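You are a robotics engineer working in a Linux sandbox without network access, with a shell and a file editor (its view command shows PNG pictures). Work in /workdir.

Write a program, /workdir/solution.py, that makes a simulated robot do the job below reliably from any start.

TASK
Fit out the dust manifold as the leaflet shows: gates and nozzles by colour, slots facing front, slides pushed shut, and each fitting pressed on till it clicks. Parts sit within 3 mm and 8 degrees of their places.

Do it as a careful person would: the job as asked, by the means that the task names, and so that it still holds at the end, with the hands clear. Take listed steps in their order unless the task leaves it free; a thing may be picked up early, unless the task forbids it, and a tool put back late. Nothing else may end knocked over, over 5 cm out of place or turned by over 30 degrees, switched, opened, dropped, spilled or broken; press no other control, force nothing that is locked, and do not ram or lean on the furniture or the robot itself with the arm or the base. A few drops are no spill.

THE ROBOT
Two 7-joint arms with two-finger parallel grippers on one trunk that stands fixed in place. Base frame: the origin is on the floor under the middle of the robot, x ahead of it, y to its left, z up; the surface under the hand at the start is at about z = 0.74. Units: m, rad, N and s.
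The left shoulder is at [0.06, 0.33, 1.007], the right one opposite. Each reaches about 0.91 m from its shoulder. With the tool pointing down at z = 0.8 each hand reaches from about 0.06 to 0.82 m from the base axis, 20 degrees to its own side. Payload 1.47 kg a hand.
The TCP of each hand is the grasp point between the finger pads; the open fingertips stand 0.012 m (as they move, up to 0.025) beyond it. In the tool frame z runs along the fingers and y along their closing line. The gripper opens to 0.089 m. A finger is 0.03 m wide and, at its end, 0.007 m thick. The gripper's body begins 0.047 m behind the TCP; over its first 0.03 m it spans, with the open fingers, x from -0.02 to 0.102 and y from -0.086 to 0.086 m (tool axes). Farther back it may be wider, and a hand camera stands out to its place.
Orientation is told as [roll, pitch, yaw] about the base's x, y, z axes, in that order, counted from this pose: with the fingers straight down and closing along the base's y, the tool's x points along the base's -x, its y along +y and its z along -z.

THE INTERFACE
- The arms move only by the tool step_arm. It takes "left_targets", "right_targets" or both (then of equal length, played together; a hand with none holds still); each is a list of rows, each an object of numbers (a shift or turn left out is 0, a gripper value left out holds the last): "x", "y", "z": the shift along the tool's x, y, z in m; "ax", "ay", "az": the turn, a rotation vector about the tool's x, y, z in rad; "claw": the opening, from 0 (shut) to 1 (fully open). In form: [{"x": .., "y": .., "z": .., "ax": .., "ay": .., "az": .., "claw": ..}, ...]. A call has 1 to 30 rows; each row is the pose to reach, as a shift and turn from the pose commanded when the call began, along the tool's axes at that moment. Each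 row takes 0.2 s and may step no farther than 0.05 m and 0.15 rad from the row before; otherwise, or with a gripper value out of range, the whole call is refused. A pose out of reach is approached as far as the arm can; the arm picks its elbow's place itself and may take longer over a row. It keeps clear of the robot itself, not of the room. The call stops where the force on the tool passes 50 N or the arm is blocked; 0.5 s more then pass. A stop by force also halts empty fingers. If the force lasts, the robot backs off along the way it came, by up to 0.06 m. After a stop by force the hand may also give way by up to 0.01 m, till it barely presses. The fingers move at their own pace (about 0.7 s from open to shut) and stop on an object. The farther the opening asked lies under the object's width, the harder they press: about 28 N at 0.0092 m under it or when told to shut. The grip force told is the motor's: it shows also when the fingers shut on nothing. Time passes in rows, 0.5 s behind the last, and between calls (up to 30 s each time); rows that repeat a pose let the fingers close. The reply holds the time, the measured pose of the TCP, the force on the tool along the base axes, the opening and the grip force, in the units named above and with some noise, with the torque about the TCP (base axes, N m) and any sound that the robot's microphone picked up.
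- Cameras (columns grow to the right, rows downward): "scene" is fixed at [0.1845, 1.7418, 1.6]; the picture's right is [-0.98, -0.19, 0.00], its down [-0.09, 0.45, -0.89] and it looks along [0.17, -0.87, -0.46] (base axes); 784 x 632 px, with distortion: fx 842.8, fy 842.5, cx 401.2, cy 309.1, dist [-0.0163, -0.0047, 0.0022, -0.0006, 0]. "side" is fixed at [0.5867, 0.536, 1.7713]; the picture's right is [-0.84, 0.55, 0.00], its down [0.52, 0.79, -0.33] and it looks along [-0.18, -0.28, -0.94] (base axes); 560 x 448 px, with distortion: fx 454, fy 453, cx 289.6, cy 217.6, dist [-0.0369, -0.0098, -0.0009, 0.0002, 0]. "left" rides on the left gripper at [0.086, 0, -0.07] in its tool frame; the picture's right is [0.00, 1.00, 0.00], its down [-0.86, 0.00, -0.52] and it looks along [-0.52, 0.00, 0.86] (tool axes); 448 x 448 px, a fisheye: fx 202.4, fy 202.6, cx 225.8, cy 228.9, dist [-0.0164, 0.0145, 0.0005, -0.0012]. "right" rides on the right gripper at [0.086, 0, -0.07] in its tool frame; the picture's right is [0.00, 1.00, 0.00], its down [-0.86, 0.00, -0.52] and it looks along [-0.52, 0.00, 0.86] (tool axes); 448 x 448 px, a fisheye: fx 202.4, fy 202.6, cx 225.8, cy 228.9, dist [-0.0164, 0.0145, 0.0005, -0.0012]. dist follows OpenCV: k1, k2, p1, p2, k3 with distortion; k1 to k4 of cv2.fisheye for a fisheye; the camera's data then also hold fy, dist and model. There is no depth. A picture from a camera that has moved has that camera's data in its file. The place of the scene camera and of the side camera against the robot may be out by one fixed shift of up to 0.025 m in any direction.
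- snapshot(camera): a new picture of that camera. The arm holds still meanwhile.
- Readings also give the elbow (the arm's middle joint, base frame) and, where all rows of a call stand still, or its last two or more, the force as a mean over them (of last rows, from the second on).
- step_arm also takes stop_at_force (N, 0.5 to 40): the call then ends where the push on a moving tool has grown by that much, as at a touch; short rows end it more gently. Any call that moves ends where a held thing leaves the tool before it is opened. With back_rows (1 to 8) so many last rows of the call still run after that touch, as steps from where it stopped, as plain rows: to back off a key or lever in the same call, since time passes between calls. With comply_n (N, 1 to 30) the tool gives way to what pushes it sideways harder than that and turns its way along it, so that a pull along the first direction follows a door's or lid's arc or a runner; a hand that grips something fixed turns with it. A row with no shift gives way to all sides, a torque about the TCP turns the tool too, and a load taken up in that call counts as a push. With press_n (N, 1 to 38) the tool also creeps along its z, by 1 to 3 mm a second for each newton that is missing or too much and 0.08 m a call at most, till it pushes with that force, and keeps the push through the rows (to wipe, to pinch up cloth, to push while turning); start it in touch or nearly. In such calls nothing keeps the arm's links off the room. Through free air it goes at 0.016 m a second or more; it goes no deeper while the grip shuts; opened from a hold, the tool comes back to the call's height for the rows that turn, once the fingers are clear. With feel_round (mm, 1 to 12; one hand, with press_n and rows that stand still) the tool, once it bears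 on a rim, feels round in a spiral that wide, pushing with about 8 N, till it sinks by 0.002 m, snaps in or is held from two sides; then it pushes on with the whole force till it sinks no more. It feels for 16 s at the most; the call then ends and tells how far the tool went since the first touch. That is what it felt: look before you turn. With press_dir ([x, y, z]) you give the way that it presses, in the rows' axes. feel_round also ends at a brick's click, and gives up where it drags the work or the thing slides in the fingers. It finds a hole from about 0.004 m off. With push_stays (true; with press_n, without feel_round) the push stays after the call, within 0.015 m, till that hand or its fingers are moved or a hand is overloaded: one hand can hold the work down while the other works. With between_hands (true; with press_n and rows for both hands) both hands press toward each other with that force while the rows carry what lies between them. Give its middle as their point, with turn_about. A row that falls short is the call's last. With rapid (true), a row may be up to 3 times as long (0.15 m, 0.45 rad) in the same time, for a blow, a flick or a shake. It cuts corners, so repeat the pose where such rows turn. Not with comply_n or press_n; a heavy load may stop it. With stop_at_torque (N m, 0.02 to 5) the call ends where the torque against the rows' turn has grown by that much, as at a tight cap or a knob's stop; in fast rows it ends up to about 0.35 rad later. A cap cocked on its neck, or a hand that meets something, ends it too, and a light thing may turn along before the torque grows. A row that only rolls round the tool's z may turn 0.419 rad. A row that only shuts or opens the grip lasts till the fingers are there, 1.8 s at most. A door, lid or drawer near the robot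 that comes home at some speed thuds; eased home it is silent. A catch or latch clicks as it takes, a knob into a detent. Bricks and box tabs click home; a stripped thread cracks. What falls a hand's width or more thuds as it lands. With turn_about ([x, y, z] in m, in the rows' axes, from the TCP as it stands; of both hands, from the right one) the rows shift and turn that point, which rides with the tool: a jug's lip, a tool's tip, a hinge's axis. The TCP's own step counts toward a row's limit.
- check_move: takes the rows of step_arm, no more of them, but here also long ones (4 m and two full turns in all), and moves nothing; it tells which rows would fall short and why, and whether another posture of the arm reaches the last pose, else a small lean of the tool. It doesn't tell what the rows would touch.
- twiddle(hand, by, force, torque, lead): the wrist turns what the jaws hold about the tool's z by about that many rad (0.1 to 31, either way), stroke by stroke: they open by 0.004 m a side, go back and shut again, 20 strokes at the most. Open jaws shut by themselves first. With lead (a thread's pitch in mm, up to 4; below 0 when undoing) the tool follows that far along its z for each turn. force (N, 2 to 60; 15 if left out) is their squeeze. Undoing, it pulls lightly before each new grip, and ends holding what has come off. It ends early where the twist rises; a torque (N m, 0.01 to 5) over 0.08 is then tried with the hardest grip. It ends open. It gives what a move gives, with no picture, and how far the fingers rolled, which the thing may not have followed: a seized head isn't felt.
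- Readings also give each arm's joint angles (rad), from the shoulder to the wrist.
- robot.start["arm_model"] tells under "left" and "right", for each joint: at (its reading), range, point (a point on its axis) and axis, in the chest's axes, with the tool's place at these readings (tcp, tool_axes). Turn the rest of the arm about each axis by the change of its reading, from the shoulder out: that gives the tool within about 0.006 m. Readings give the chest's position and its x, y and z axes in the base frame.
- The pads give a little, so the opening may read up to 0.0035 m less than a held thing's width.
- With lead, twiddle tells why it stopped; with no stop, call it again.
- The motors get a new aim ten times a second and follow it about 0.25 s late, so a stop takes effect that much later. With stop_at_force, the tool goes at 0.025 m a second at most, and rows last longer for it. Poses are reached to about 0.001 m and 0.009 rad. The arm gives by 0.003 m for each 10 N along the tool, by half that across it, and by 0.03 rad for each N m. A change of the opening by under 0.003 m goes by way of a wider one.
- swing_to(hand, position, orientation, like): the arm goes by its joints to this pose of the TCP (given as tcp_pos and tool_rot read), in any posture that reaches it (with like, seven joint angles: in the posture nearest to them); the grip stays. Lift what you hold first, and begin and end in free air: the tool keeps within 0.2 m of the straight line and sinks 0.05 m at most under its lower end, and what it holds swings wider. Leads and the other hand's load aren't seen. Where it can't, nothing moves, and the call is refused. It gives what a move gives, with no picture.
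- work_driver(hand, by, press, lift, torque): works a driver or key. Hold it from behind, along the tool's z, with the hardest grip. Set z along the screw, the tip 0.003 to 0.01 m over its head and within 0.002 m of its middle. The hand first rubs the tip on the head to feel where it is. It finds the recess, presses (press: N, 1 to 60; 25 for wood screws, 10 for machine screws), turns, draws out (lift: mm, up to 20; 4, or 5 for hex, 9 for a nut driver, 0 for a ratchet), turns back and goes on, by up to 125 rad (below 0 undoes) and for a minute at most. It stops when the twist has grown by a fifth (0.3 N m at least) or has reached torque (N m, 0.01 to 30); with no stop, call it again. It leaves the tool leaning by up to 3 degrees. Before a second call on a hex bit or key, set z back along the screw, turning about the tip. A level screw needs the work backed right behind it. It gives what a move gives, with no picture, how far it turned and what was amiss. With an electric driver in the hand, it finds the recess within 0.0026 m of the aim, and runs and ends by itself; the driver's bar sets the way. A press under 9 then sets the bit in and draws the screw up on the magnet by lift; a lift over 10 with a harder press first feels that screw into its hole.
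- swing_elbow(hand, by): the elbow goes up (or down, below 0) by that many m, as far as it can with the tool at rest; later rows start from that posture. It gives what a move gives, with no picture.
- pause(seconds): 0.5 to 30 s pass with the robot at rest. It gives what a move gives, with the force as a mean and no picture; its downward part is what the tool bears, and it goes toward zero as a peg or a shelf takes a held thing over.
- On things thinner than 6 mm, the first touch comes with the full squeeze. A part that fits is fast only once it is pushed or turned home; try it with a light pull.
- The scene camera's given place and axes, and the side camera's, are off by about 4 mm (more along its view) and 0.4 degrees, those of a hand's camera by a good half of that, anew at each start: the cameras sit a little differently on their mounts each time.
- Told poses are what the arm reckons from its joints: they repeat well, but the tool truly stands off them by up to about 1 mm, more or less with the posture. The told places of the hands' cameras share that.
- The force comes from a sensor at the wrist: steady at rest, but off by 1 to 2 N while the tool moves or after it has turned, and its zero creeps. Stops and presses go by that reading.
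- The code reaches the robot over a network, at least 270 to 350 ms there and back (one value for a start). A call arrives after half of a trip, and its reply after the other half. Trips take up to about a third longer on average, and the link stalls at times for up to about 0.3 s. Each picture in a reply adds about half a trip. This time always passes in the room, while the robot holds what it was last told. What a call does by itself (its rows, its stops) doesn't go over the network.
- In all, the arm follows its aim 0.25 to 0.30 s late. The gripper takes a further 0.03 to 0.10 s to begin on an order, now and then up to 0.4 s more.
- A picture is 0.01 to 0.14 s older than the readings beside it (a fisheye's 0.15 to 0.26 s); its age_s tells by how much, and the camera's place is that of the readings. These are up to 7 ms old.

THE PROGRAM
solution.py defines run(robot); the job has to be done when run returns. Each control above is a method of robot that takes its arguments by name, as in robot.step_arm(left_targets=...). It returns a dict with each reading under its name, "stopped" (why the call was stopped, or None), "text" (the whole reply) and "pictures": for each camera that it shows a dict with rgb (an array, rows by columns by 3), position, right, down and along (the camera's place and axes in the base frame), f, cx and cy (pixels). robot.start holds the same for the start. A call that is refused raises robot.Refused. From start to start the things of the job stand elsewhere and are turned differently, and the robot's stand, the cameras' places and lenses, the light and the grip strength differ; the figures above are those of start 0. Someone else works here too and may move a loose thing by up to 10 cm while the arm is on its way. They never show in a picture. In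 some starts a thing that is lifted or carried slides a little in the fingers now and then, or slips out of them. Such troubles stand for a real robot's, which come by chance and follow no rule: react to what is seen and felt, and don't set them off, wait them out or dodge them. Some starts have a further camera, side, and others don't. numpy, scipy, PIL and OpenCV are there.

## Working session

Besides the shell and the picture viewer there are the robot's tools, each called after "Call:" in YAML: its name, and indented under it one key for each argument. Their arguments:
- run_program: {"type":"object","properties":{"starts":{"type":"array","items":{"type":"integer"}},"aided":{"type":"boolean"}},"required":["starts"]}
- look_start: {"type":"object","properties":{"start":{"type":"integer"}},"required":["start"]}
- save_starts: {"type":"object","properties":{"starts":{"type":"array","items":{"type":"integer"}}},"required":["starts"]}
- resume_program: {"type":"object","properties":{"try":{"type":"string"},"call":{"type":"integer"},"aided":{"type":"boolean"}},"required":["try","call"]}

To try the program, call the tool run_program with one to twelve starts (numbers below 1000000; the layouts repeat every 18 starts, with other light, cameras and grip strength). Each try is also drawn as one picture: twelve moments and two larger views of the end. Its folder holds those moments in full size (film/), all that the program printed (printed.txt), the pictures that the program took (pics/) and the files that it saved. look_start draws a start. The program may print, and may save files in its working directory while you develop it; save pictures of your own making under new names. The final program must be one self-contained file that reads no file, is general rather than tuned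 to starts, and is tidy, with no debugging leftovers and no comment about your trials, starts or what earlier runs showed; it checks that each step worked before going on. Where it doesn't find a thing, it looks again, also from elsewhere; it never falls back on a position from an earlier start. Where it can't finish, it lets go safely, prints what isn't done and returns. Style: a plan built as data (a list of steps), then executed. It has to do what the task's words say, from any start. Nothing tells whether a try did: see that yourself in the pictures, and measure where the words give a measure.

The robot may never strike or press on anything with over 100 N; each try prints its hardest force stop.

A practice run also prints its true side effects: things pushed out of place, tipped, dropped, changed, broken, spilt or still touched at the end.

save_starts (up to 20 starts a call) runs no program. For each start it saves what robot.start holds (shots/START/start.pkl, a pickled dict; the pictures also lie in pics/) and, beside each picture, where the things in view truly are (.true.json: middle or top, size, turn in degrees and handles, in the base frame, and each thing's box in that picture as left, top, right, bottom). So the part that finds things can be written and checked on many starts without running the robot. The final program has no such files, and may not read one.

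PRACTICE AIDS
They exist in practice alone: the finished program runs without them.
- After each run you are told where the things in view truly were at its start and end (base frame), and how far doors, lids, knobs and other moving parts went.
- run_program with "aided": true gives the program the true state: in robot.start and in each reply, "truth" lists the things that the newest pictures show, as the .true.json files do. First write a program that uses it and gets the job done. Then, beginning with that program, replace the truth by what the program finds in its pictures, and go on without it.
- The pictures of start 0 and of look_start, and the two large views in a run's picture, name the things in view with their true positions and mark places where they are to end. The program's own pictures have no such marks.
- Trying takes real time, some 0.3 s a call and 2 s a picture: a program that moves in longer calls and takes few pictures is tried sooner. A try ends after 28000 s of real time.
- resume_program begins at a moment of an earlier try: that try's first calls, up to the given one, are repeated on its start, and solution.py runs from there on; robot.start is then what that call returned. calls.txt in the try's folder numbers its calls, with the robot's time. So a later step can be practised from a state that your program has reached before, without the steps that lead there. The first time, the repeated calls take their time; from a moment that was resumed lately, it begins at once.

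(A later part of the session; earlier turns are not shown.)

```bash
cd /workdir && ls -la . src runs && cat src/a_base.py src/b_mesh.py src/d_view.py
```

```text
.:
total 92
drwxr-xr-x  8 agent agent 4096 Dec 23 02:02 .
drwxr-xr-x 22 root  root  4096 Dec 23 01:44 ..
-rw-r--r--  1 agent agent 1734 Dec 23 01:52 cam0.py
-rw-r--r--  1 agent agent 2175 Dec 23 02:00 d1.py
-rw-r--r--  1 agent agent 2103 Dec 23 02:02 d2.py
-rw-r--r--  1 agent agent  448 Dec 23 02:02 d3.py
-rw-r--r--  1 agent agent 7732 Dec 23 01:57 dims.py
-rw-r--r--  1 agent agent 8620 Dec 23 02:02 dims2.py
-rw-r--r--  1 agent agent  465 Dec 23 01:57 ld.py
-rw-r--r--  1 agent agent 2533 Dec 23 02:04 lib0.py
-rw-r--r--  1 agent agent  570 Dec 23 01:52 mont.py
drwxr-xr-x  2 agent agent 4096 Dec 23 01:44 pics
drwxr-xr-x  6 agent agent 4096 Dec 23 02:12 runs
drwxr-xr-x 20 agent agent 4096 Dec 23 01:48 shots
-rw-r--r--  1 agent agent 4173 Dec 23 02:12 solution.py
drwxr-xr-x  2 agent agent 4096 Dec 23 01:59 src
drwxr-xr-x  3 agent agent 4096 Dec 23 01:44 start0
-rw-r--r--  1 agent agent  303 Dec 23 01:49 tr.py
drwxr-xr-x  2 agent agent 4096 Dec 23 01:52 v

runs:
total 24
drwxr-xr-x 6 agent agent 4096 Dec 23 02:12 .
drwxr-xr-x 8 agent agent 4096 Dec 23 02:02 ..
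drwxr-xr-x 4 agent agent 4096 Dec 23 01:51 002_start1
drwxr-xr-x 4 agent agent 4096 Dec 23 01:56 003_start1
drwxr-xr-x 4 agent agent 4096 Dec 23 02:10 004_start1
drwxr-xr-x 4 agent agent 4096 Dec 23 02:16 005_start1

src:
total 24
drwxr-xr-x 2 agent agent 4096 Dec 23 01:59 .
drwxr-xr-x 8 agent agent 4096 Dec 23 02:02 ..
-rw-r--r-- 1 agent agent 1555 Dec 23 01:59 a_base.py
-rw-r--r-- 1 agent agent 3038 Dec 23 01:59 b_mesh.py
-rw-r--r-- 1 agent agent 6586 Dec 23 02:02 d_view.py
"""Fits out the dust manifold: gates, slides, nozzles, end cap and hose cuff."""
import itertools

import cv2
import numpy as np
from scipy.ndimage import gaussian_filter1d
from scipy.spatial import ConvexHull, cKDTree
from scipy.spatial.transform import Rotation

MM = 1e-3
DEG = np.pi / 180
X, Y, Z = np.eye(3)
inv = np.linalg.inv
norm = np.linalg.norm


# ---------------------------------------------------------------- poses

def pose(shift=(0, 0, 0), turn=(0, 0, 0)):
    """A 4x4 pose from a shift and a rotation vector."""
    T = np.eye(4)
    T[:3, :3] = Rotation.from_rotvec(turn).as_matrix()
    T[:3, 3] = shift
    return T


def rot(turn):
    return pose(turn=turn)


def apply(T, points):
    return np.asarray(points) @ T[:3, :3].T + T[:3, 3]


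def moved(T, shift=(0, 0, 0), turn=(0, 0, 0)):
    """T shifted, and turned about its own origin, along the base axes."""
    out = pose(T[:3, 3] + shift, turn)
    out[:3, :3] = out[:3, :3] @ T[:3, :3]
    return out


def between(A, B):
    """The shift and turn for which moved(A, shift, turn) is B."""
    return B[:3, 3] - A[:3, 3], Rotation.from_matrix(B[:3, :3] @ A[:3, :3].T).as_rotvec()


def unit(v):
    return v / (norm(v, axis=-1, keepdims=True) + 1e-12)


def wrap(angle):
    return (angle + np.pi) % (2 * np.pi) - np.pi


def heading(v):
    return np.arctan2(v[1], v[0])


DOWN = np.diag([-1.0, 1.0, -1.0, 1.0])


def tool_pose(reply, side):
    turn = Rotation.from_euler("xyz", reply[side + "_tool_rot"]).as_rotvec()
    return pose(reply[side + "_tcp_pos"], turn) @ DOWN


# ---------------------------------------------------------------- shapes

TABLE, RED, YELLOW, BLUE, GREEN, WHITE, BLACK, WOOD, VAGUE = range(9)
SHADED = 16                  # added to a material for the inside of a bore or slot
ROUND = 48                   # faces round a loft


class Shape:
    """A mesh of small quads, each of one material, made of lofts."""

    def __init__(self):
        self.verts = np.zeros((0, 3))
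        self.quads = np.zeros((0, 4), int)
        self.edges = np.zeros((0, 4), int)   # two vertices, two faces
        self.paint = np.zeros(0, int)

    def loft(self, paint, profile, place=np.eye(4)):
        """Adds a solid from rings (z, size[, material from here on]) in mm.

        A size is a radius or the half sides of a rectangle. The profile
        runs upward on the outside and downward in a bore."""
        k = np.arange(ROUND)
        circle = np.c_[np.cos(k * 2 * np.pi / ROUND), np.sin(k * 2 * np.pi / ROUND)]
        square = np.clip(np.arcsin(circle) * 4 / np.pi, -1, 1)
        rings, paints = [], []
        for z, size, *change in profile:
            ring = np.c_[(square if np.ndim(size) else circle) * size, np.full(ROUND, z)]
            if rings:
                last = rings[-1]
                n = max(1, int(np.ceil(norm(ring - last, axis=1).max() / 6.283)))
                rings += [last + (ring - last) * i / n for i in range(1, n)]
                paints += [paint] * n
            rings.append(ring)
            paint = change[0] if change else paint
        v = len(self.verts) + np.arange(len(rings) * ROUND).reshape(-1, ROUND)
        f = len(self.quads) + np.arange(len(paints) * ROUND).reshape(-1, ROUND)
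        w = np.roll(v, -1, 1)

        def table(*columns):
            return np.stack(columns, -1).reshape(-1, 4)

        self.verts = np.vstack([self.verts, apply(place, np.vstack(rings) * MM)])
        self.quads = np.vstack([self.quads, table(v[:-1], w[:-1], w[1:], v[1:])])
        self.edges = np.vstack([self.edges, table(v[1:-1], w[1:-1], f[:-1], f[1:]),
                                table(v[:-1], v[1:], f, np.roll(f, 1, 1))])
        self.paint = np.r_[self.paint, np.repeat(paints, ROUND)]
        corners = self.verts[self.quads]
        self.centres = corners.mean(1)
        self.normals = unit(np.cross(corners[:, 2] - corners[:, 0], corners[:, 3] - corners[:, 1]))
        return self

    def box(self, paint, lo, hi):
        lo, hi = np.minimum(lo, hi), np.maximum(lo, hi)
        half, mid = (hi - lo)[:2] / 2, (hi + lo) / 2 * (MM, MM, 0)
        return self.loft(paint, [(lo[2], 0), (lo[2], half), (hi[2], half), (hi[2], 0)], pose(mid))

    def outline(self, eye):
        """Ends of the edges that may bound a material as seen from eye, and their faces."""
        front = ((eye - self.centres) * self.normals).sum(1) > 0
        a, b, f, g = self.edges.T
        keep = (front[f] != front[g]) | (front[f] & (self.paint[f] != self.paint[g]))
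        return self.verts[a[keep]], self.verts[b[keep]], np.where(front[f], f, g)[keep]


# ---------------------------------------------------------------- pictures

# Typical colours of the materials, as log ratios to the table's.
TINTS = np.zeros((2 * SHADED, 3))
TINTS[:VAGUE] = np.log(np.array([
    (140, 105, 85), (165, 42, 36), (195, 150, 25), (42, 72, 145), (52, 128, 102),
    (205, 198, 195), (44, 41, 40), (200, 175, 152)]) / (140, 105, 85))
TINTS[SHADED:] = TINTS[:SHADED] - 0.6
# Two axes of hue and a subdued one of brightness, so that shadows count for little.
FEATURES = np.array([(1, -1, 0), (0.5, 0.5, -1), (0.1, 0.1, 0.1)]).T
FIELD = 1.04                 # usable angle off a hand camera's axis


class View:
    """A hand camera's picture, with the camera's pose T and the hand in it."""

    def __init__(self, picture, T, hand):
        self.rgb, self.T, self.hand = picture["rgb"].astype(np.float32), T, hand
        self.focal = np.array([picture["f"], picture["fy"]])
        self.centre = np.array([picture["cx"], picture["cy"]])
        self.dist = np.r_[np.asarray(picture["dist"])[::-1], 1]

    @property
    def eye(self):
        return self.T[:3, 3]

    def project(self, points):
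        q = (points - self.eye) @ self.T[:3, :3]
        r = np.hypot(q[..., 0], q[..., 1]) + 1e-12
        angle = np.minimum(np.arctan2(r, q[..., 2]), 1.6)
        return q[..., :2] * (angle * np.polyval(self.dist, angle ** 2) / r)[..., None] * self.focal + self.centre

    def rays(self, pixels):
        q = (pixels - self.centre) / self.focal
        angles = np.linspace(0, 1.6, 400)
        angle = np.interp(norm(q, axis=-1, keepdims=True), angles * np.polyval(self.dist, angles ** 2), angles)
        return np.concatenate([unit(q) * np.sin(angle), np.cos(angle)], -1) @ self.T[:3, :3].T

    def on_level(self, pixels, z):
        rays = self.rays(pixels)
        return self.eye + rays * (z - self.eye[2]) / np.minimum(rays[..., 2:], -1e-3)

    def shows(self, pixels):
        return norm((pixels - self.centre) / self.focal, axis=-1) < FIELD

    def render(self, bodies, scale=2):
        """Maps of material, index in bodies (the hand comes last) and distance."""
        faces = []
        for index, body in enumerate([*bodies, self.hand]):
            shape = body.shape
            to_eye = apply(inv(body.T), self.eye) - shape.centres
            corners = self.project(apply(body.T, shape.verts))[shape.quads]
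            near = norm((corners - self.centre) / self.focal, axis=-1).max(1) < FIELD + 0.25
            keep = near & ((to_eye * shape.normals).sum(1) > 0)
            faces.append((corners[keep], shape.paint[keep], np.full(keep.sum(), index), norm(to_eye[keep], axis=1)))
        corners, paint, owner, depth = map(np.concatenate, zip(*faces))
        corners = np.round(corners * scale * 16).astype(np.int32)
        face = np.full(np.multiply(self.rgb.shape[:2], scale), -1, np.int32)
        for i in np.argsort(-depth).tolist():
            cv2.fillConvexPoly(face, corners[i], i, cv2.LINE_8, 4)
        return np.r_[paint, TABLE][face], np.r_[owner, -1][face], np.r_[depth, 9.0][face]


def lookup(image, pixels):
    u, v = np.moveaxis(np.round(pixels).astype(int), -1, 0)
    return image[v.clip(0, image.shape[0] - 1), u.clip(0, image.shape[1] - 1)]


class Outline:
    """Points of a body where a view should show one material meeting another."""

    def __init__(self, view, body, index, maps):
        self.view, self.body = view, body
        paint, owner, depth = maps
        eye = apply(inv(body.T), view.eye)
        a, b, face = body.shape.outline(eye)
        a, b, face = np.r_[a, b], np.r_[b, a], np.r_[face, face]
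        self.points = 0.75 * a + 0.25 * b
        self.along = unit(b - a)
        out = np.cross(self.along, self.points - eye)
        self.along *= np.sign(((self.points - body.shape.centres[face]) * out).sum(1))[:, None]
        at, _, normal = self.in_picture()
        probes = 2 * (at + normal * np.array([-2.2, -0.9, 0.9, 2.2])[:, None, None])
        seen, own = lookup(paint, probes), body.shape.paint[face]
        ahead = norm(self.points - eye, axis=1) - lookup(depth, probes[1:3]).min(0)
        keep = (view.shows(at) & (lookup(owner, probes[1]) == index) & (ahead < 0.012)
                & (seen[0] == own) & (seen[1] == own) & (seen[2] != own) & (seen[3] == seen[2])
                & (own != VAGUE) & (seen[2] != VAGUE))
        length = norm(view.project(apply(body.T, a)) - view.project(apply(body.T, b)), axis=1) / 2
        self.keep = keep
        self.points, self.along, self.length = self.points[keep], self.along[keep], length[keep].clip(0, 4)
        self.step = ((TINTS[seen[2]] - TINTS[own]) @ FEATURES)[keep]

    def in_picture(self):
        """Pixels, tangents and outward normals."""
        at = self.view.project(apply(self.body.T, self.points))
        tangent = unit(self.view.project(apply(self.body.T, self.points + 1e-4 * self.along)) - at)
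        return at, tangent, tangent[:, ::-1] * (1, -1)

    def match(self, radius):
        """How far out along its normal each edge is found, and how clearly (0 to 1)."""
        at, tangent, normal = self.in_picture()
        s = np.arange(-radius - 3, radius + 3.1, 0.5)
        grid = (at[:, None, None] + normal[:, None, None] * s[:, None, None]
                + tangent[:, None, None] * np.array([-1.2, 0, 1.2])[:, None])
        grid = grid.reshape(len(at), -1, 2).astype(np.float32)
        cut = cv2.remap(self.view.rgb, grid, None, cv2.INTER_CUBIC).reshape(len(at), len(s), 3, 3).mean(2).clip(0)

        def slope(values):
            return 2 * gaussian_filter1d(values, 1.6, axis=1, order=1, mode="nearest")

        change = slope(cut) / (gaussian_filter1d(cut, 6, axis=1, mode="nearest") + 6)
        fit = (change @ FEATURES * self.step[:, None]).sum(2) / (self.step ** 2).sum(1)[:, None]
        peak = (fit > np.roll(fit, 1, 1)) & (fit >= np.roll(fit, -1, 1)) & (abs(s) <= radius + 1)
        score = peak * np.minimum(fit, 0.25) * np.exp(-0.5 * (s / (radius + 1)) ** 2)
        i, j = np.arange(len(at)), score.argmax(1)
        clear = np.clip((fit[i, j] - 0.03) / 0.08, 0, 1) * (score[i, j] > 0)
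        # Blur mixes light linearly, so the exact place comes from linear colours.
        steep = slope((cut / 255) ** 2.2)
        steep = (steep * unit(steep[i, j])[:, None]).sum(2)
        j = np.where(abs(s - s[j, None]) <= 2, steep, -1).argmax(1).clip(1, len(s) - 2)
        a, b, c = steep[i, j - 1], steep[i, j], steep[i, j + 1]
        offset = s[j] + np.clip(0.25 * (a - c) / np.minimum(a - 2 * b + c, -1e-9), -0.5, 0.5)
        return offset, clear * (b >= a) * (b >= c)
```

```bash
cd /workdir && cat dims2.py lib0.py tr.py mont.py
```

```text
import pickle,types
from mont import mont
for f in ('a_base','b_mesh','d_view'):exec(open(f'src/{f}.py').read())
np.set_printoptions(precision=3,suppress=True,linewidth=160)
B=lambda s,T:types.SimpleNamespace(shape=s,T=T)
JIT=[.25]
def camT(p):
    T=pose(p['position']);u,_,vt=np.linalg.svd(np.array([p['right'],p['down'],p['along']]).T);T[:3,:3]=u@vt;return T
def hand_shape(gap,p=dict(fw=15,ft=7,fz=12,fg=0,fc=3,fx=3,fb=12,fs=5,fbw=10),m=0):
    g=gap*500;tip=p['fz']+np.sqrt(55**2-(g-9)**2)-42.04+m;g+=p['fg'];s=Shape();w=p['fw']+m;t=p['ft']/2
    for k in(-1,1):
        s.loft(VAGUE,[(tip-42,0),(tip-42,(w,t+m)),(tip-26,(w,t+m),VAGUE if m else BLACK),(tip-p['fc'],(w,t+m)),(tip,(w-p['fx'],t+m)),(tip,0)],pose((0,k*(g+t)*MM,0)))
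        s.box(VAGUE,(-15,k*(g+5),tip-45),(15,k*(g+15),tip-10))
        s.box(VAGUE,(-17,k*(g+4),-75),(17,k*(g+34),tip-32))
    return s.box(VAGUE,(-38,-55,-110),(38,55,-60))
def overlay(v,os_,h=70,size=480):
    U=np.vstack([o.in_picture()[0] for o in os_]);o0=np.round((U.max(0)+U.min(0))/2).astype(int)-h;sc=size/(2*h)
    im=cv2.getRectSubPix(v.rgb,(2*h,2*h),(o0[0]+h-.5,o0[1]+h-.5));im=(255*(im/255)**.7).astype(np.uint8)
    im=cv2.resize(im,(size,size),interpolation=cv2.INTER_CUBIC)[...,::-1].copy()
    for o in os_:
        if not len(o.points):continue
        r,c=o.match(2)
        for uu,rr,cc in zip(o.in_picture()[0],r,c):cv2.circle(im,tuple(np.round((uu-o0+.5)*sc-.5).astype(int).tolist()),1,(0,255,0) if cc>.5 and abs(rr)<.5 else (255,255,0) if cc>.5 and abs(rr)<1.2 else (255,0,255),-1)
    return im[::-1,::-1].copy()
def fit(S,items,par,radii=(8,5,3,2,2,2),out='v/a.png',show=None,h=70):
    par=dict(par)
    for sd in 'lr':
      if any(S[v][1][0]==sd for v,_ in items):
        for k in range(6):par.setdefault(f'{sd}{k}',(0,[2,2,3,.2,.2,.2][k]))
    for v in set(i for i,_ in items):
        for k in range(3):par[f'_{v}_{k}']=(0,JIT[0])
    N=list(par);x0=np.array([par[n][0] for n in N],float);sg=np.array([par[n][1] for n in N],float);x=x0.copy()
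    def cam(v,p,j=1):
        sd=S[v][1];c=np.array([p[f'{sd[0]}{k}'] for k in range(6)])
        return moved(camT(S[v][2]['pictures'][sd])@pose(c[:3]*MM,c[3:]*DEG),j*MM*np.array([p[f'_{v}_{k}'] for k in range(3)]))
    for it,rad in enumerate(radii):
        H=np.diag(1/sg**2);g=(x0-x)/sg**2;ims=[];allr=[]
        for v,build in items:
            p=dict(zip(N,x));sd=S[v][1];rd=S[v][2]['read'];Tt=tool_pose(rd,sd);gap=rd[sd+'_finger_gap'];isf=build=='f'
            if isf:build=lambda p:(hand_shape(gap,p),Tt)
            b=B(*build(p));V=View(S[v][2]['pictures'][sd],cam(v,p,not isf),b if isf else B(hand_shape(gap,m=2),Tt))
            o=Outline(V,b,0,V.render([] if isf else [b]));r,cl=o.match(rad);u,_,n=o.in_picture()
            w=cl*o.length/4/(1+(r/(rad/4))**2)/.5**2;allr+=list(r[cl>.5])
            if it==len(radii)-1 and (show is None or v in show):ims.append(overlay(V,[o],h))
            a_,b_,_=b.shape.outline(apply(inv(b.T),V.eye));tr=cKDTree(b.shape.verts);ia=tr.query(np.r_[a_,b_][o.keep])[1];ib=tr.query(np.r_[b_,a_][o.keep])[1]
            J=np.zeros((len(u),len(N)))
            class Spy(dict):
                def __getitem__(s,k):used.add(k);return dict.__getitem__(s,k)
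            used=set();build(Spy(p))
            for q,nm in enumerate(N):
                p2=dict(p);p2[nm]+=1e-3;V.T=cam(v,p2,not isf)
                sh,T=build(p2) if nm in used else (b.shape,b.T)
                if len(sh.verts)!=len(b.shape.verts):continue
                J[:,q]=((V.project(apply(T,.75*sh.verts[ia]+.25*sh.verts[ib]))-u)*n).sum(1)/1e-3
            H+=J.T@(J*w[:,None]);g+=J.T@(w*r)
        x=x+np.linalg.solve(H,g)
    sd=np.sqrt(np.diag(inv(H)))
    print(' '.join(f'{n}={v:.2f}({e:.2f})' for n,v,e in zip(N,x,sd) if n[0]!='_'),'| med',np.median(np.abs(allr)).round(2),'jit',np.std([v for n,v in zip(N,x) if n[0]=='_']).round(2))
    if out:mont(ims,4,out)
    return dict(zip(N,x))
def at(p,k=''):return pose(np.array([p['x'+k],p['y'+k],p['z']])*MM,(0,0,DEG*p['a'+k] if 'a'+k in p else 0))
def gate(p,col=YELLOW):
    q=(p['w'],p['d']);ro=p['ro']
    s=Shape().loft(col,[(0,p['ri']),(0,ro-1.5),(1.5,ro),(p['z0'],ro),(p['z0'],q),(p['s0'],q),(p['s1'],q),(p['z1'],q),(p['z1'],ro),(50-p['ch'],ro),(50,ro-p['cr']),(50,p['ri'],col+SHADED),(40,p['ri'],VAGUE),(0,p['ri'])])
    c=s.centres/MM;s.paint[(c[:,1]<-28)&(abs(c[:,0])<23)&(c[:,2]>p['s0'])&(c[:,2]<p['s1'])]+=SHADED
    return s,at(p,'g')
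def man(p):
    ax=pose((0,0,p['h']*MM),(-np.pi/2,0,0));r,R,s,t,e=p['r'],p['R'],p['s'],p['t'],p['e']
    pr=[(-e+20,p['mi']),(-e,p['mi'],GREEN),(-e,p['re']-p['er']),(-e+p['ec'],p['re']),(-p['k1'],p['re'],WHITE),(-p['k1'],R),(-p['k0'],R),(-p['k0'],r,GREEN)]
    for k in(-s,0,s):pr+=[(k-t,r,WHITE),(k-t,R),(k+t,R),(k+t,r,GREEN)]
    pr+=[(p['k0'],r,WHITE),(p['k0'],R),(p['k1'],R),(p['k1'],p['re'],GREEN),(e-p['ec'],p['re']),(e,p['re']-p['er']),(e,p['mi'],VAGUE),(e-20,p['mi'])]
    sh=Shape().loft(VAGUE,pr,ax)
    for k,c in((-1,BLUE),(0,YELLOW),(1,RED)):sh.loft(WHITE,[(p['h']+10,p['po']),(p['b0'],p['po'],c),(p['b1'],p['po'],WHITE),(p['top'],p['po']),(p['top'],p['pi'],WHITE+SHADED),(76,p['pi'],VAGUE),(70,p['pi']),(70,0)],pose((0,k*s*MM,0)))
    for k in (-47,47):sh.box(VAGUE,(-46,k-10,0),(46,k+10,28))
    return sh,at(p,'m')
def cap(p):
    return Shape().loft(WHITE,[(-p['cl'],p['ci']+.01),(-p['cl'],p['cR']),(p['cl']-2,p['cR']),(p['cl'],p['cR']-p['cc']),(p['cl'],0)],pose((0,0,p['cz']*MM),(-np.pi/2,0,0))).loft(VAGUE,[(8,0),(8,p['ci']),(-6,p['ci'],WHITE+SHADED),(-p['cl'],p['ci'],WHITE),(-p['cl'],p['ci']+.01)],pose((0,0,p['cz']*MM),(-np.pi/2,0,0))),at(p,'c')
def slide(p):
    return Shape().box(BLACK,[-p['tw'],-p['sl'],0],[p['tw'],-p['sl']+p['tt'],p['th']]).box(WHITE,[-p['bw'],-p['sl']+p['tt'],0],[p['bw'],p['sl'],p['bz']]),at(p,'s')
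def load(run):return pickle.load(open(f'runs/{run}/shots.pkl','rb'))
def man(p):
    ax=pose((0,0,p['h']*MM),(-np.pi/2,0,0));r,R,s,t,e=p['r'],p['R'],p['s'],p['t'],p['e'];c=p['mc'];K=p['Rk'];kc=p['kc']
    pr=[(-e+20,p['mi']),(-e,p['mi'],GREEN),(-e,p['re']-p['er']),(-e+p['ec'],p['re']),(-p['k1'],p['re'],WHITE),(-p['k1'],K-kc),(-p['k1']+kc,K),(-p['k0']-kc,K),(-p['k0'],K-kc),(-p['k0'],r,GREEN)]
    for k in(-s,0,s):pr+=[(k-t,r,WHITE),(k-t,R-c),(k-t+c,R),(k+t-c,R),(k+t,R-c),(k+t,r,GREEN)]
    pr+=[(p['k0'],r,WHITE),(p['k0'],K-kc),(p['k0']+kc,K),(p['k1']-kc,K),(p['k1'],K-kc),(p['k1'],p['re'],GREEN),(e-p['ec'],p['re']),(e,p['re']-p['er']),(e,p['mi'],VAGUE),(e-20,p['mi'])]
    sh=Shape().loft(VAGUE,pr,ax)
    for k,c in((-1,BLUE),(0,YELLOW),(1,RED)):sh.loft(WHITE,[(p['h']+10,p['po']),(p['b0'],p['pb'],c),(p['b1'],p['pb'],WHITE),(p['b1'],p['po']),(p['top']-p['pc'],p['po']),(p['top'],p['po']-p['pc']),(p['top'],p['pi']+p['pic']),(p['top']-p['pic'],p['pi'],WHITE+SHADED),(76,p['pi'],VAGUE),(70,p['pi']),(70,0)],pose((0,k*s*MM,0)))
    for k in (-47,47):sh.box(VAGUE,(-46,k-10,0),(46,k+10,28))
    sh.box(VAGUE,(130,-250,0),(131,250,150))
    return sh,at(p,'m')
def noz(k,col,H):
    def f(p):
        r=p['r'+k]
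        return Shape().loft(col,[(0,20.5),(0,p['nR']),(p['n1'],p['nR']),(p['m'+k],r),(H-4,r+p['nb']),(H,r-p['nc']),(H,p['i'+k],col+SHADED),(H-10,p['i'+k],VAGUE),(0,20.5)]),at(p,k)
    return f
def cuff(p):
    l=p['ul']
    return Shape().loft(BLACK,[(-l,p['ui']),(-l,p['uR']-1),(-l+1,p['uR']),(l-1,p['uS']),(l,p['uS']-1),(l,p['uj']),(4,p['uj']),(4,p['ui']),(-l,p['ui'])],pose((0,0,33*MM),(-np.pi/2,0,0))).box(VAGUE,(-30,-36,0),(30,36,6)).box(VAGUE,(-30,-36,0),(-17,36,12)).box(VAGUE,(30,-36,0),(17,36,12)),at(p,'u')
def rest(p):
    a,b,c,h=p['wa'],p['wb'],p['wc'],p['wh']
    return Shape().loft(VAGUE,[(-28,0),(-28,28),(28,28),(28,0)],pose((0,0,33*MM),(-np.pi/2,0,0))).box(WOOD,(-a,-b,0),(a,b,6)).box(WOOD,(-p['wd'],-b,0),(-c,b,h)).box(WOOD,(p['wd'],-b,0),(c,b,h)),at(p,'w')
MOUNT=pose((.086,0,-.07));MOUNT[:3,:3]=np.array([[0,1,0],[-.856,0,-.517],[-.517,0,.856]]).T
def toolbased(S):
    for t,sd,r in S:
        T=tool_pose(r['read'],sd)@MOUNT;p=r['pictures'][sd];p['position']=T[:3,3];p['right'],p['down'],p['along']=T[:3,:3].T
    return S
def hand_shape(gap,p=dict(fw=16,ft=7,fz=12,fg=0,pw=15,pz=1,pt=1.5),m=0):
    g=gap*500;tip=p['fz']+np.sqrt(55**2-(g-9)**2)-42.04+m;s=Shape();w=p['fw']+m;K=VAGUE if m else BLACK
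    for k in(-1,1):
        s.box(K,(-p['pw']-m,k*(g+p['fg']-m),tip-30),(p['pw']+m,k*(g+p['pt']),tip-p['pz']))
        s.box(K,(-w,k*(g+p['pt']),tip-30),(w,k*(g+p['ft']+m),tip))
        s.box(VAGUE,(-15,k*g,tip-45),(15,k*(g+12),tip-30))
        s.box(VAGUE,(-11,k*(g+7),tip-45),(11,k*(g+13),tip-7))
        s.box(VAGUE,(-17,k*(g+4),-75),(17,k*(g+34),tip-36))
    return s.box(VAGUE,(-38,-55,-110),(38,55,-60))
import numpy as np, cv2, pickle
from scipy.spatial.transform import Rotation as Rot
R0=np.diag([-1.,1.,-1.])
def rpy(r=0,p=0,y=0): return Rot.from_euler('xyz',[r,p,y]).as_matrix()@R0
class Arm:
    def __init__(s,robot,side):
        s.robot=robot;s.side=side;s.take(robot.start)
    def take(s,r):
        s.r=r
        s.p=np.array(r[s.side+'_tcp_pos']);s.R=rpy(*r[s.side+'_tool_rot'])
        s.F=np.array(r[s.side+'_contact_force']);s.gap=r[s.side+'_finger_gap']
    def row(s,p,R,claw=None):
        d=s.R.T@(np.array(p)-s.p);a=Rot.from_matrix(s.R.T@R).as_rotvec()
        o=dict(zip(['x','y','z','ax','ay','az'],map(float,[*d,*a])))
        if claw is not None:o['claw']=claw
        return o
    def step(s,rows,**kw):
        r=s.robot.step_arm(**{s.side+'_targets':rows},**kw);s.take(r);return r
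    def go(s,p,R=None,claw=None,v=0.04,w=0.12,hold=0,**kw):
        p=np.array(p,float);R=s.R if R is None else R
        while True:
            a=Rot.from_matrix(s.R.T@R).as_rotvec()
            n=max(1,int(np.ceil(max(np.linalg.norm(p-s.p)/v,np.linalg.norm(a)/w))))
            rows=[s.row(s.p+(p-s.p)*k/n,s.R@Rot.from_rotvec(a*k/n).as_matrix(),claw) for k in range(1,n+1)]
            rows+=[rows[-1]]*hold
            r=s.step(rows[:30],**kw)
            if r['stopped']:print('STOP',r['stopped'])
            if n<=30 or r['stopped']:return r
SH=[]
def snap(robot,cam,tag='',arm=None):
    r=robot.snapshot(camera=cam)
    if arm: r['read']=arm.r
    SH.append((tag,cam,r));pickle.dump(SH,open('shots.pkl','wb'))
    return r
D=np.radians
def rep(a,tag):
    r=a.r;s=a.side
    ex=[l for l in r['text'].split('\n') if not l.startswith(('t:','left_tcp','left_tool','left_con','left_tor','left_fin','left_gri','left_jo','left_el','right_tcp','right_tool','right_con','right_tor','right_fin','right_gri','right_jo','right_el','chest','left joints','right joints'))]
    print(f"{r['t']:.1f} {tag}",np.round(a.p*1000,1),r[s+'_tool_rot'],'F',r[s+'_contact_force'],'M',r[s+'_torque'],'gap',a.gap,r[s+'_grip_force'],ex)
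def fine(a,p,R,n=2,say=False):
    a.go(p,R)
    for i in range(n):
        if say:print('   err',np.round((a.p-p)*1000,1),np.round(Rot.from_matrix(a.R@R.T).as_rotvec(),3))
        a.go(p,R)
    if say:print('   err',np.round((a.p-p)*1000,1),np.round(Rot.from_matrix(a.R@R.T).as_rotvec(),3))
def claw(a,g):a.step([{'claw':g/0.0889}])
def shift(a,d,**kw):return a.go(a.p+np.array(d),a.R,**kw)
def press(a,f,d,n=6,**kw):return a.step([{'x':0.}]*n,press_n=f,press_dir=[float(v) for v in a.R.T@np.array(d)],**kw)
import pickle,json
def truth(i):
    d=pickle.load(open(f'shots/{i}/start.pkl','rb'))
    seen={}
    for c in d['pictures']:
        for t in json.load(open(f'shots/{i}/pics/000_{c}.true.json'))['things']:
            seen[(t['name'],tuple(t['centre']))]=t
    return d,[seen[k] for k in sorted(seen)]
import cv2,sys,numpy as np
def mont(ims,cols,out,scale=1):
    ims=[cv2.imread(i) if isinstance(i,str) else i for i in ims]
    ims=[cv2.resize(i,None,fx=scale,fy=scale,interpolation=cv2.INTER_CUBIC) for i in ims]
    h=max(i.shape[0] for i in ims);w=max(i.shape[1] for i in ims)
    rows=(len(ims)+cols-1)//cols
    M=np.zeros((rows*h,cols*w,3),np.uint8)
    for k,i in enumerate(ims):M[k//cols*h:k//cols*h+i.shape[0],k%cols*w:k%cols*w+i.shape[1]]=i
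    cv2.imwrite(out,M)
if __name__=='__main__':
    mont(sys.argv[4:],int(sys.argv[2]),sys.argv[1],float(sys.argv[3]))
```

View /workdir/start0/pics/000_scene.png

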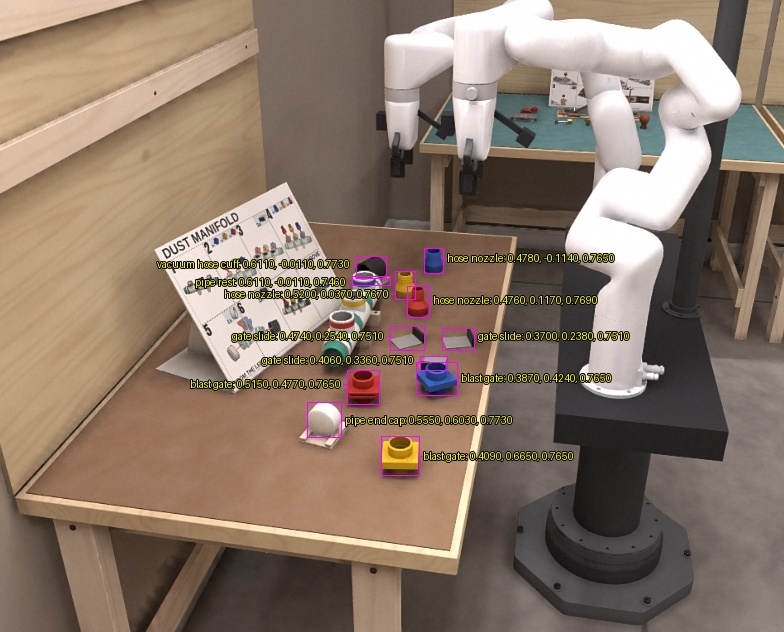

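```bash
cd /workdir && python mont.py v/a.png 6 0.42 $(for i in $(seq 0 17); do echo shots/$i/pics/000_scene.png; done) && python mont.py v/b.png 6 0.7 $(for i in $(seq 0 17); do echo shots/$i/pics/000_left.png; done) && cat solution.py | tail -60; ls runs/004_start1/pics | head -50
```

```text
    def step(s,rows,**kw):
        r=s.robot.step_arm(**{s.side+'_targets':rows},**kw);s.take(r);return r
    def go(s,p,R=None,claw=None,v=0.04,w=0.12,hold=0,**kw):
        p=np.array(p,float);R=s.R if R is None else R
        while True:
            a=Rot.from_matrix(s.R.T@R).as_rotvec()
            n=max(1,int(np.ceil(max(np.linalg.norm(p-s.p)/v,np.linalg.norm(a)/w))))
            rows=[s.row(s.p+(p-s.p)*k/n,s.R@Rot.from_rotvec(a*k/n).as_matrix(),claw) for k in range(1,n+1)]
            rows+=[rows[-1]]*hold
            r=s.step(rows[:30],**kw)
            if r['stopped']:print('STOP',r['stopped'])
            if n<=30 or r['stopped']:return r
SH=[]
def snap(robot,cam,tag='',arm=None):
    r=robot.snapshot(camera=cam)
    if arm: r['read']=arm.r
    SH.append((tag,cam,r));pickle.dump(SH,open('shots.pkl','wb'))
    return r
D=np.radians
def rep(a,tag):
    r=a.r;s=a.side
    ex=[l for l in r['text'].split('\n') if not l.startswith(('t:','left_tcp','left_tool','left_con','left_tor','left_fin','left_gri','left_jo','left_el','right_tcp','right_tool','right_con','right_tor','right_fin','right_gri','right_jo','right_el','chest','left joints','right joints'))]
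    print(f"{r['t']:.1f} {tag}",np.round(a.p*1000,1),r[s+'_tool_rot'],'F',r[s+'_contact_force'],'M',r[s+'_torque'],'gap',a.gap,r[s+'_grip_force'],ex)
def fine(a,p,R,n=2,say=False):
    a.go(p,R)
    for i in range(n):
        if say:print('   err',np.round((a.p-p)*1000,1),np.round(Rot.from_matrix(a.R@R.T).as_rotvec(),3))
        a.go(p,R)
    if say:print('   err',np.round((a.p-p)*1000,1),np.round(Rot.from_matrix(a.R@R.T).as_rotvec(),3))
def claw(a,g):a.step([{'claw':g/0.0889}])
def shift(a,d,**kw):return a.go(a.p+np.array(d),a.R,**kw)
def press(a,f,d,n=6,**kw):return a.step([{'x':0.}]*n,press_n=f,press_dir=[float(v) for v in a.R.T@np.array(d)],**kw)
def run(robot):
    L=Arm(robot,'left');Rr=Arm(robot,'right')
    M=np.array([0.540,0.1395,0.74])
    for S,y in ((np.array([0.3405,0.2452,0.74]),30.5),(np.array([0.357,0.1425,0.74]),-23)):
        R=rpy(0,0,D(y));u=np.array([np.cos(D(y)),np.sin(D(y)),0])
        L.go(S+[0,0,.14],R,claw=.75);L.go(S-.030*u+[0,0,.06],R);fine(L,S-.0285*u+[0,0,.026],R,0,say=True)
        claw(L,0);rep(L,'grip');h=L.p[2]-.74;R=rpy(0,0,0)@R.T@L.R
        shift(L,[0,0,.1]);rep(L,'lift')
        P=M+[-.029-.0295-.0285-.006,0,.074+.024+h]
        L.go(P,R);snap(robot,'left','s',L)
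        for dz in (3,-3,2,-2,1.3,-1.3,0):
            if L.gap<.03:break
            L.go(P+[0,0,dz/1000],R);rep(L,f'at {dz} {1000*(L.p[2]-P[2]):.1f}')
            r=L.go(P+[.014,0,dz/1000],R,v=.0015,stop_at_force=3);rep(L,'touch')
            shift(L,[P[0]-L.p[0],0,0])
        if L.gap>.03:break
    snap(robot,'left','s',L)
    r=L.go(P+[.044,0,0],R,v=.002,stop_at_force=4);rep(L,'in');snap(robot,'left','s',L)
    claw(L,.058);shift(L,[-.03,0,0]);snap(robot,'left','s',L);claw(L,.016)
    shift(L,[.035,0,0],v=.0015,stop_at_force=4);rep(L,'push')
    for f in (6,10,14):press(L,f,[1,0,0]);rep(L,f'press{f}')
    shift(L,[-.03,0,0.0]);claw(L,.0889);snap(robot,'left','s',L)
    L.go(M+[0,0,.17],rpy(0,0,1.57));snap(robot,'left','s',L)
    L.go(M+[0.05,0,.17],rpy(0,0,0));snap(robot,'left','s',L)
    L.go([.4,.3,1.0]);t=L.r['t']
    r=robot.swing_to(hand='left',position=[.4,.45,.95],orientation=[0,0,3.0],like=[.6,-.3,-.8,2.,-.3,1.2,0]);print(t,r['text'])
    print(robot.check_move(left_targets=[{'x':0.1},{'x':0.6}]))
    print(robot.check_move(left_targets=[{'x':0.1}]))
000_left.json
000_left.png
000_right.json
000_right.png
000_scene.json
000_scene.png
000_side.json
000_side.png
005_left.json
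005_left.png
011_left.json
011_left.png
015_left.json
015_left.png
020_left.json
020_left.png
036_left.json
036_left.png
040_left.json
040_left.png
046_left.json
046_left.png
053_left.json
053_left.png
054_scene.json
054_scene.png
057_left.json
057_left.png
059_left.json
059_left.png
066_left.json
066_left.png
070_right.json
070_right.png
076_right.json
076_right.png
083_right.json
083_right.png
093_right.json
093_right.png
099_left.json
099_left.png
104_left.json
104_left.png
108_left.json
108_left.png
113_left.json
113_left.png
123_left.json
123_left.png
```

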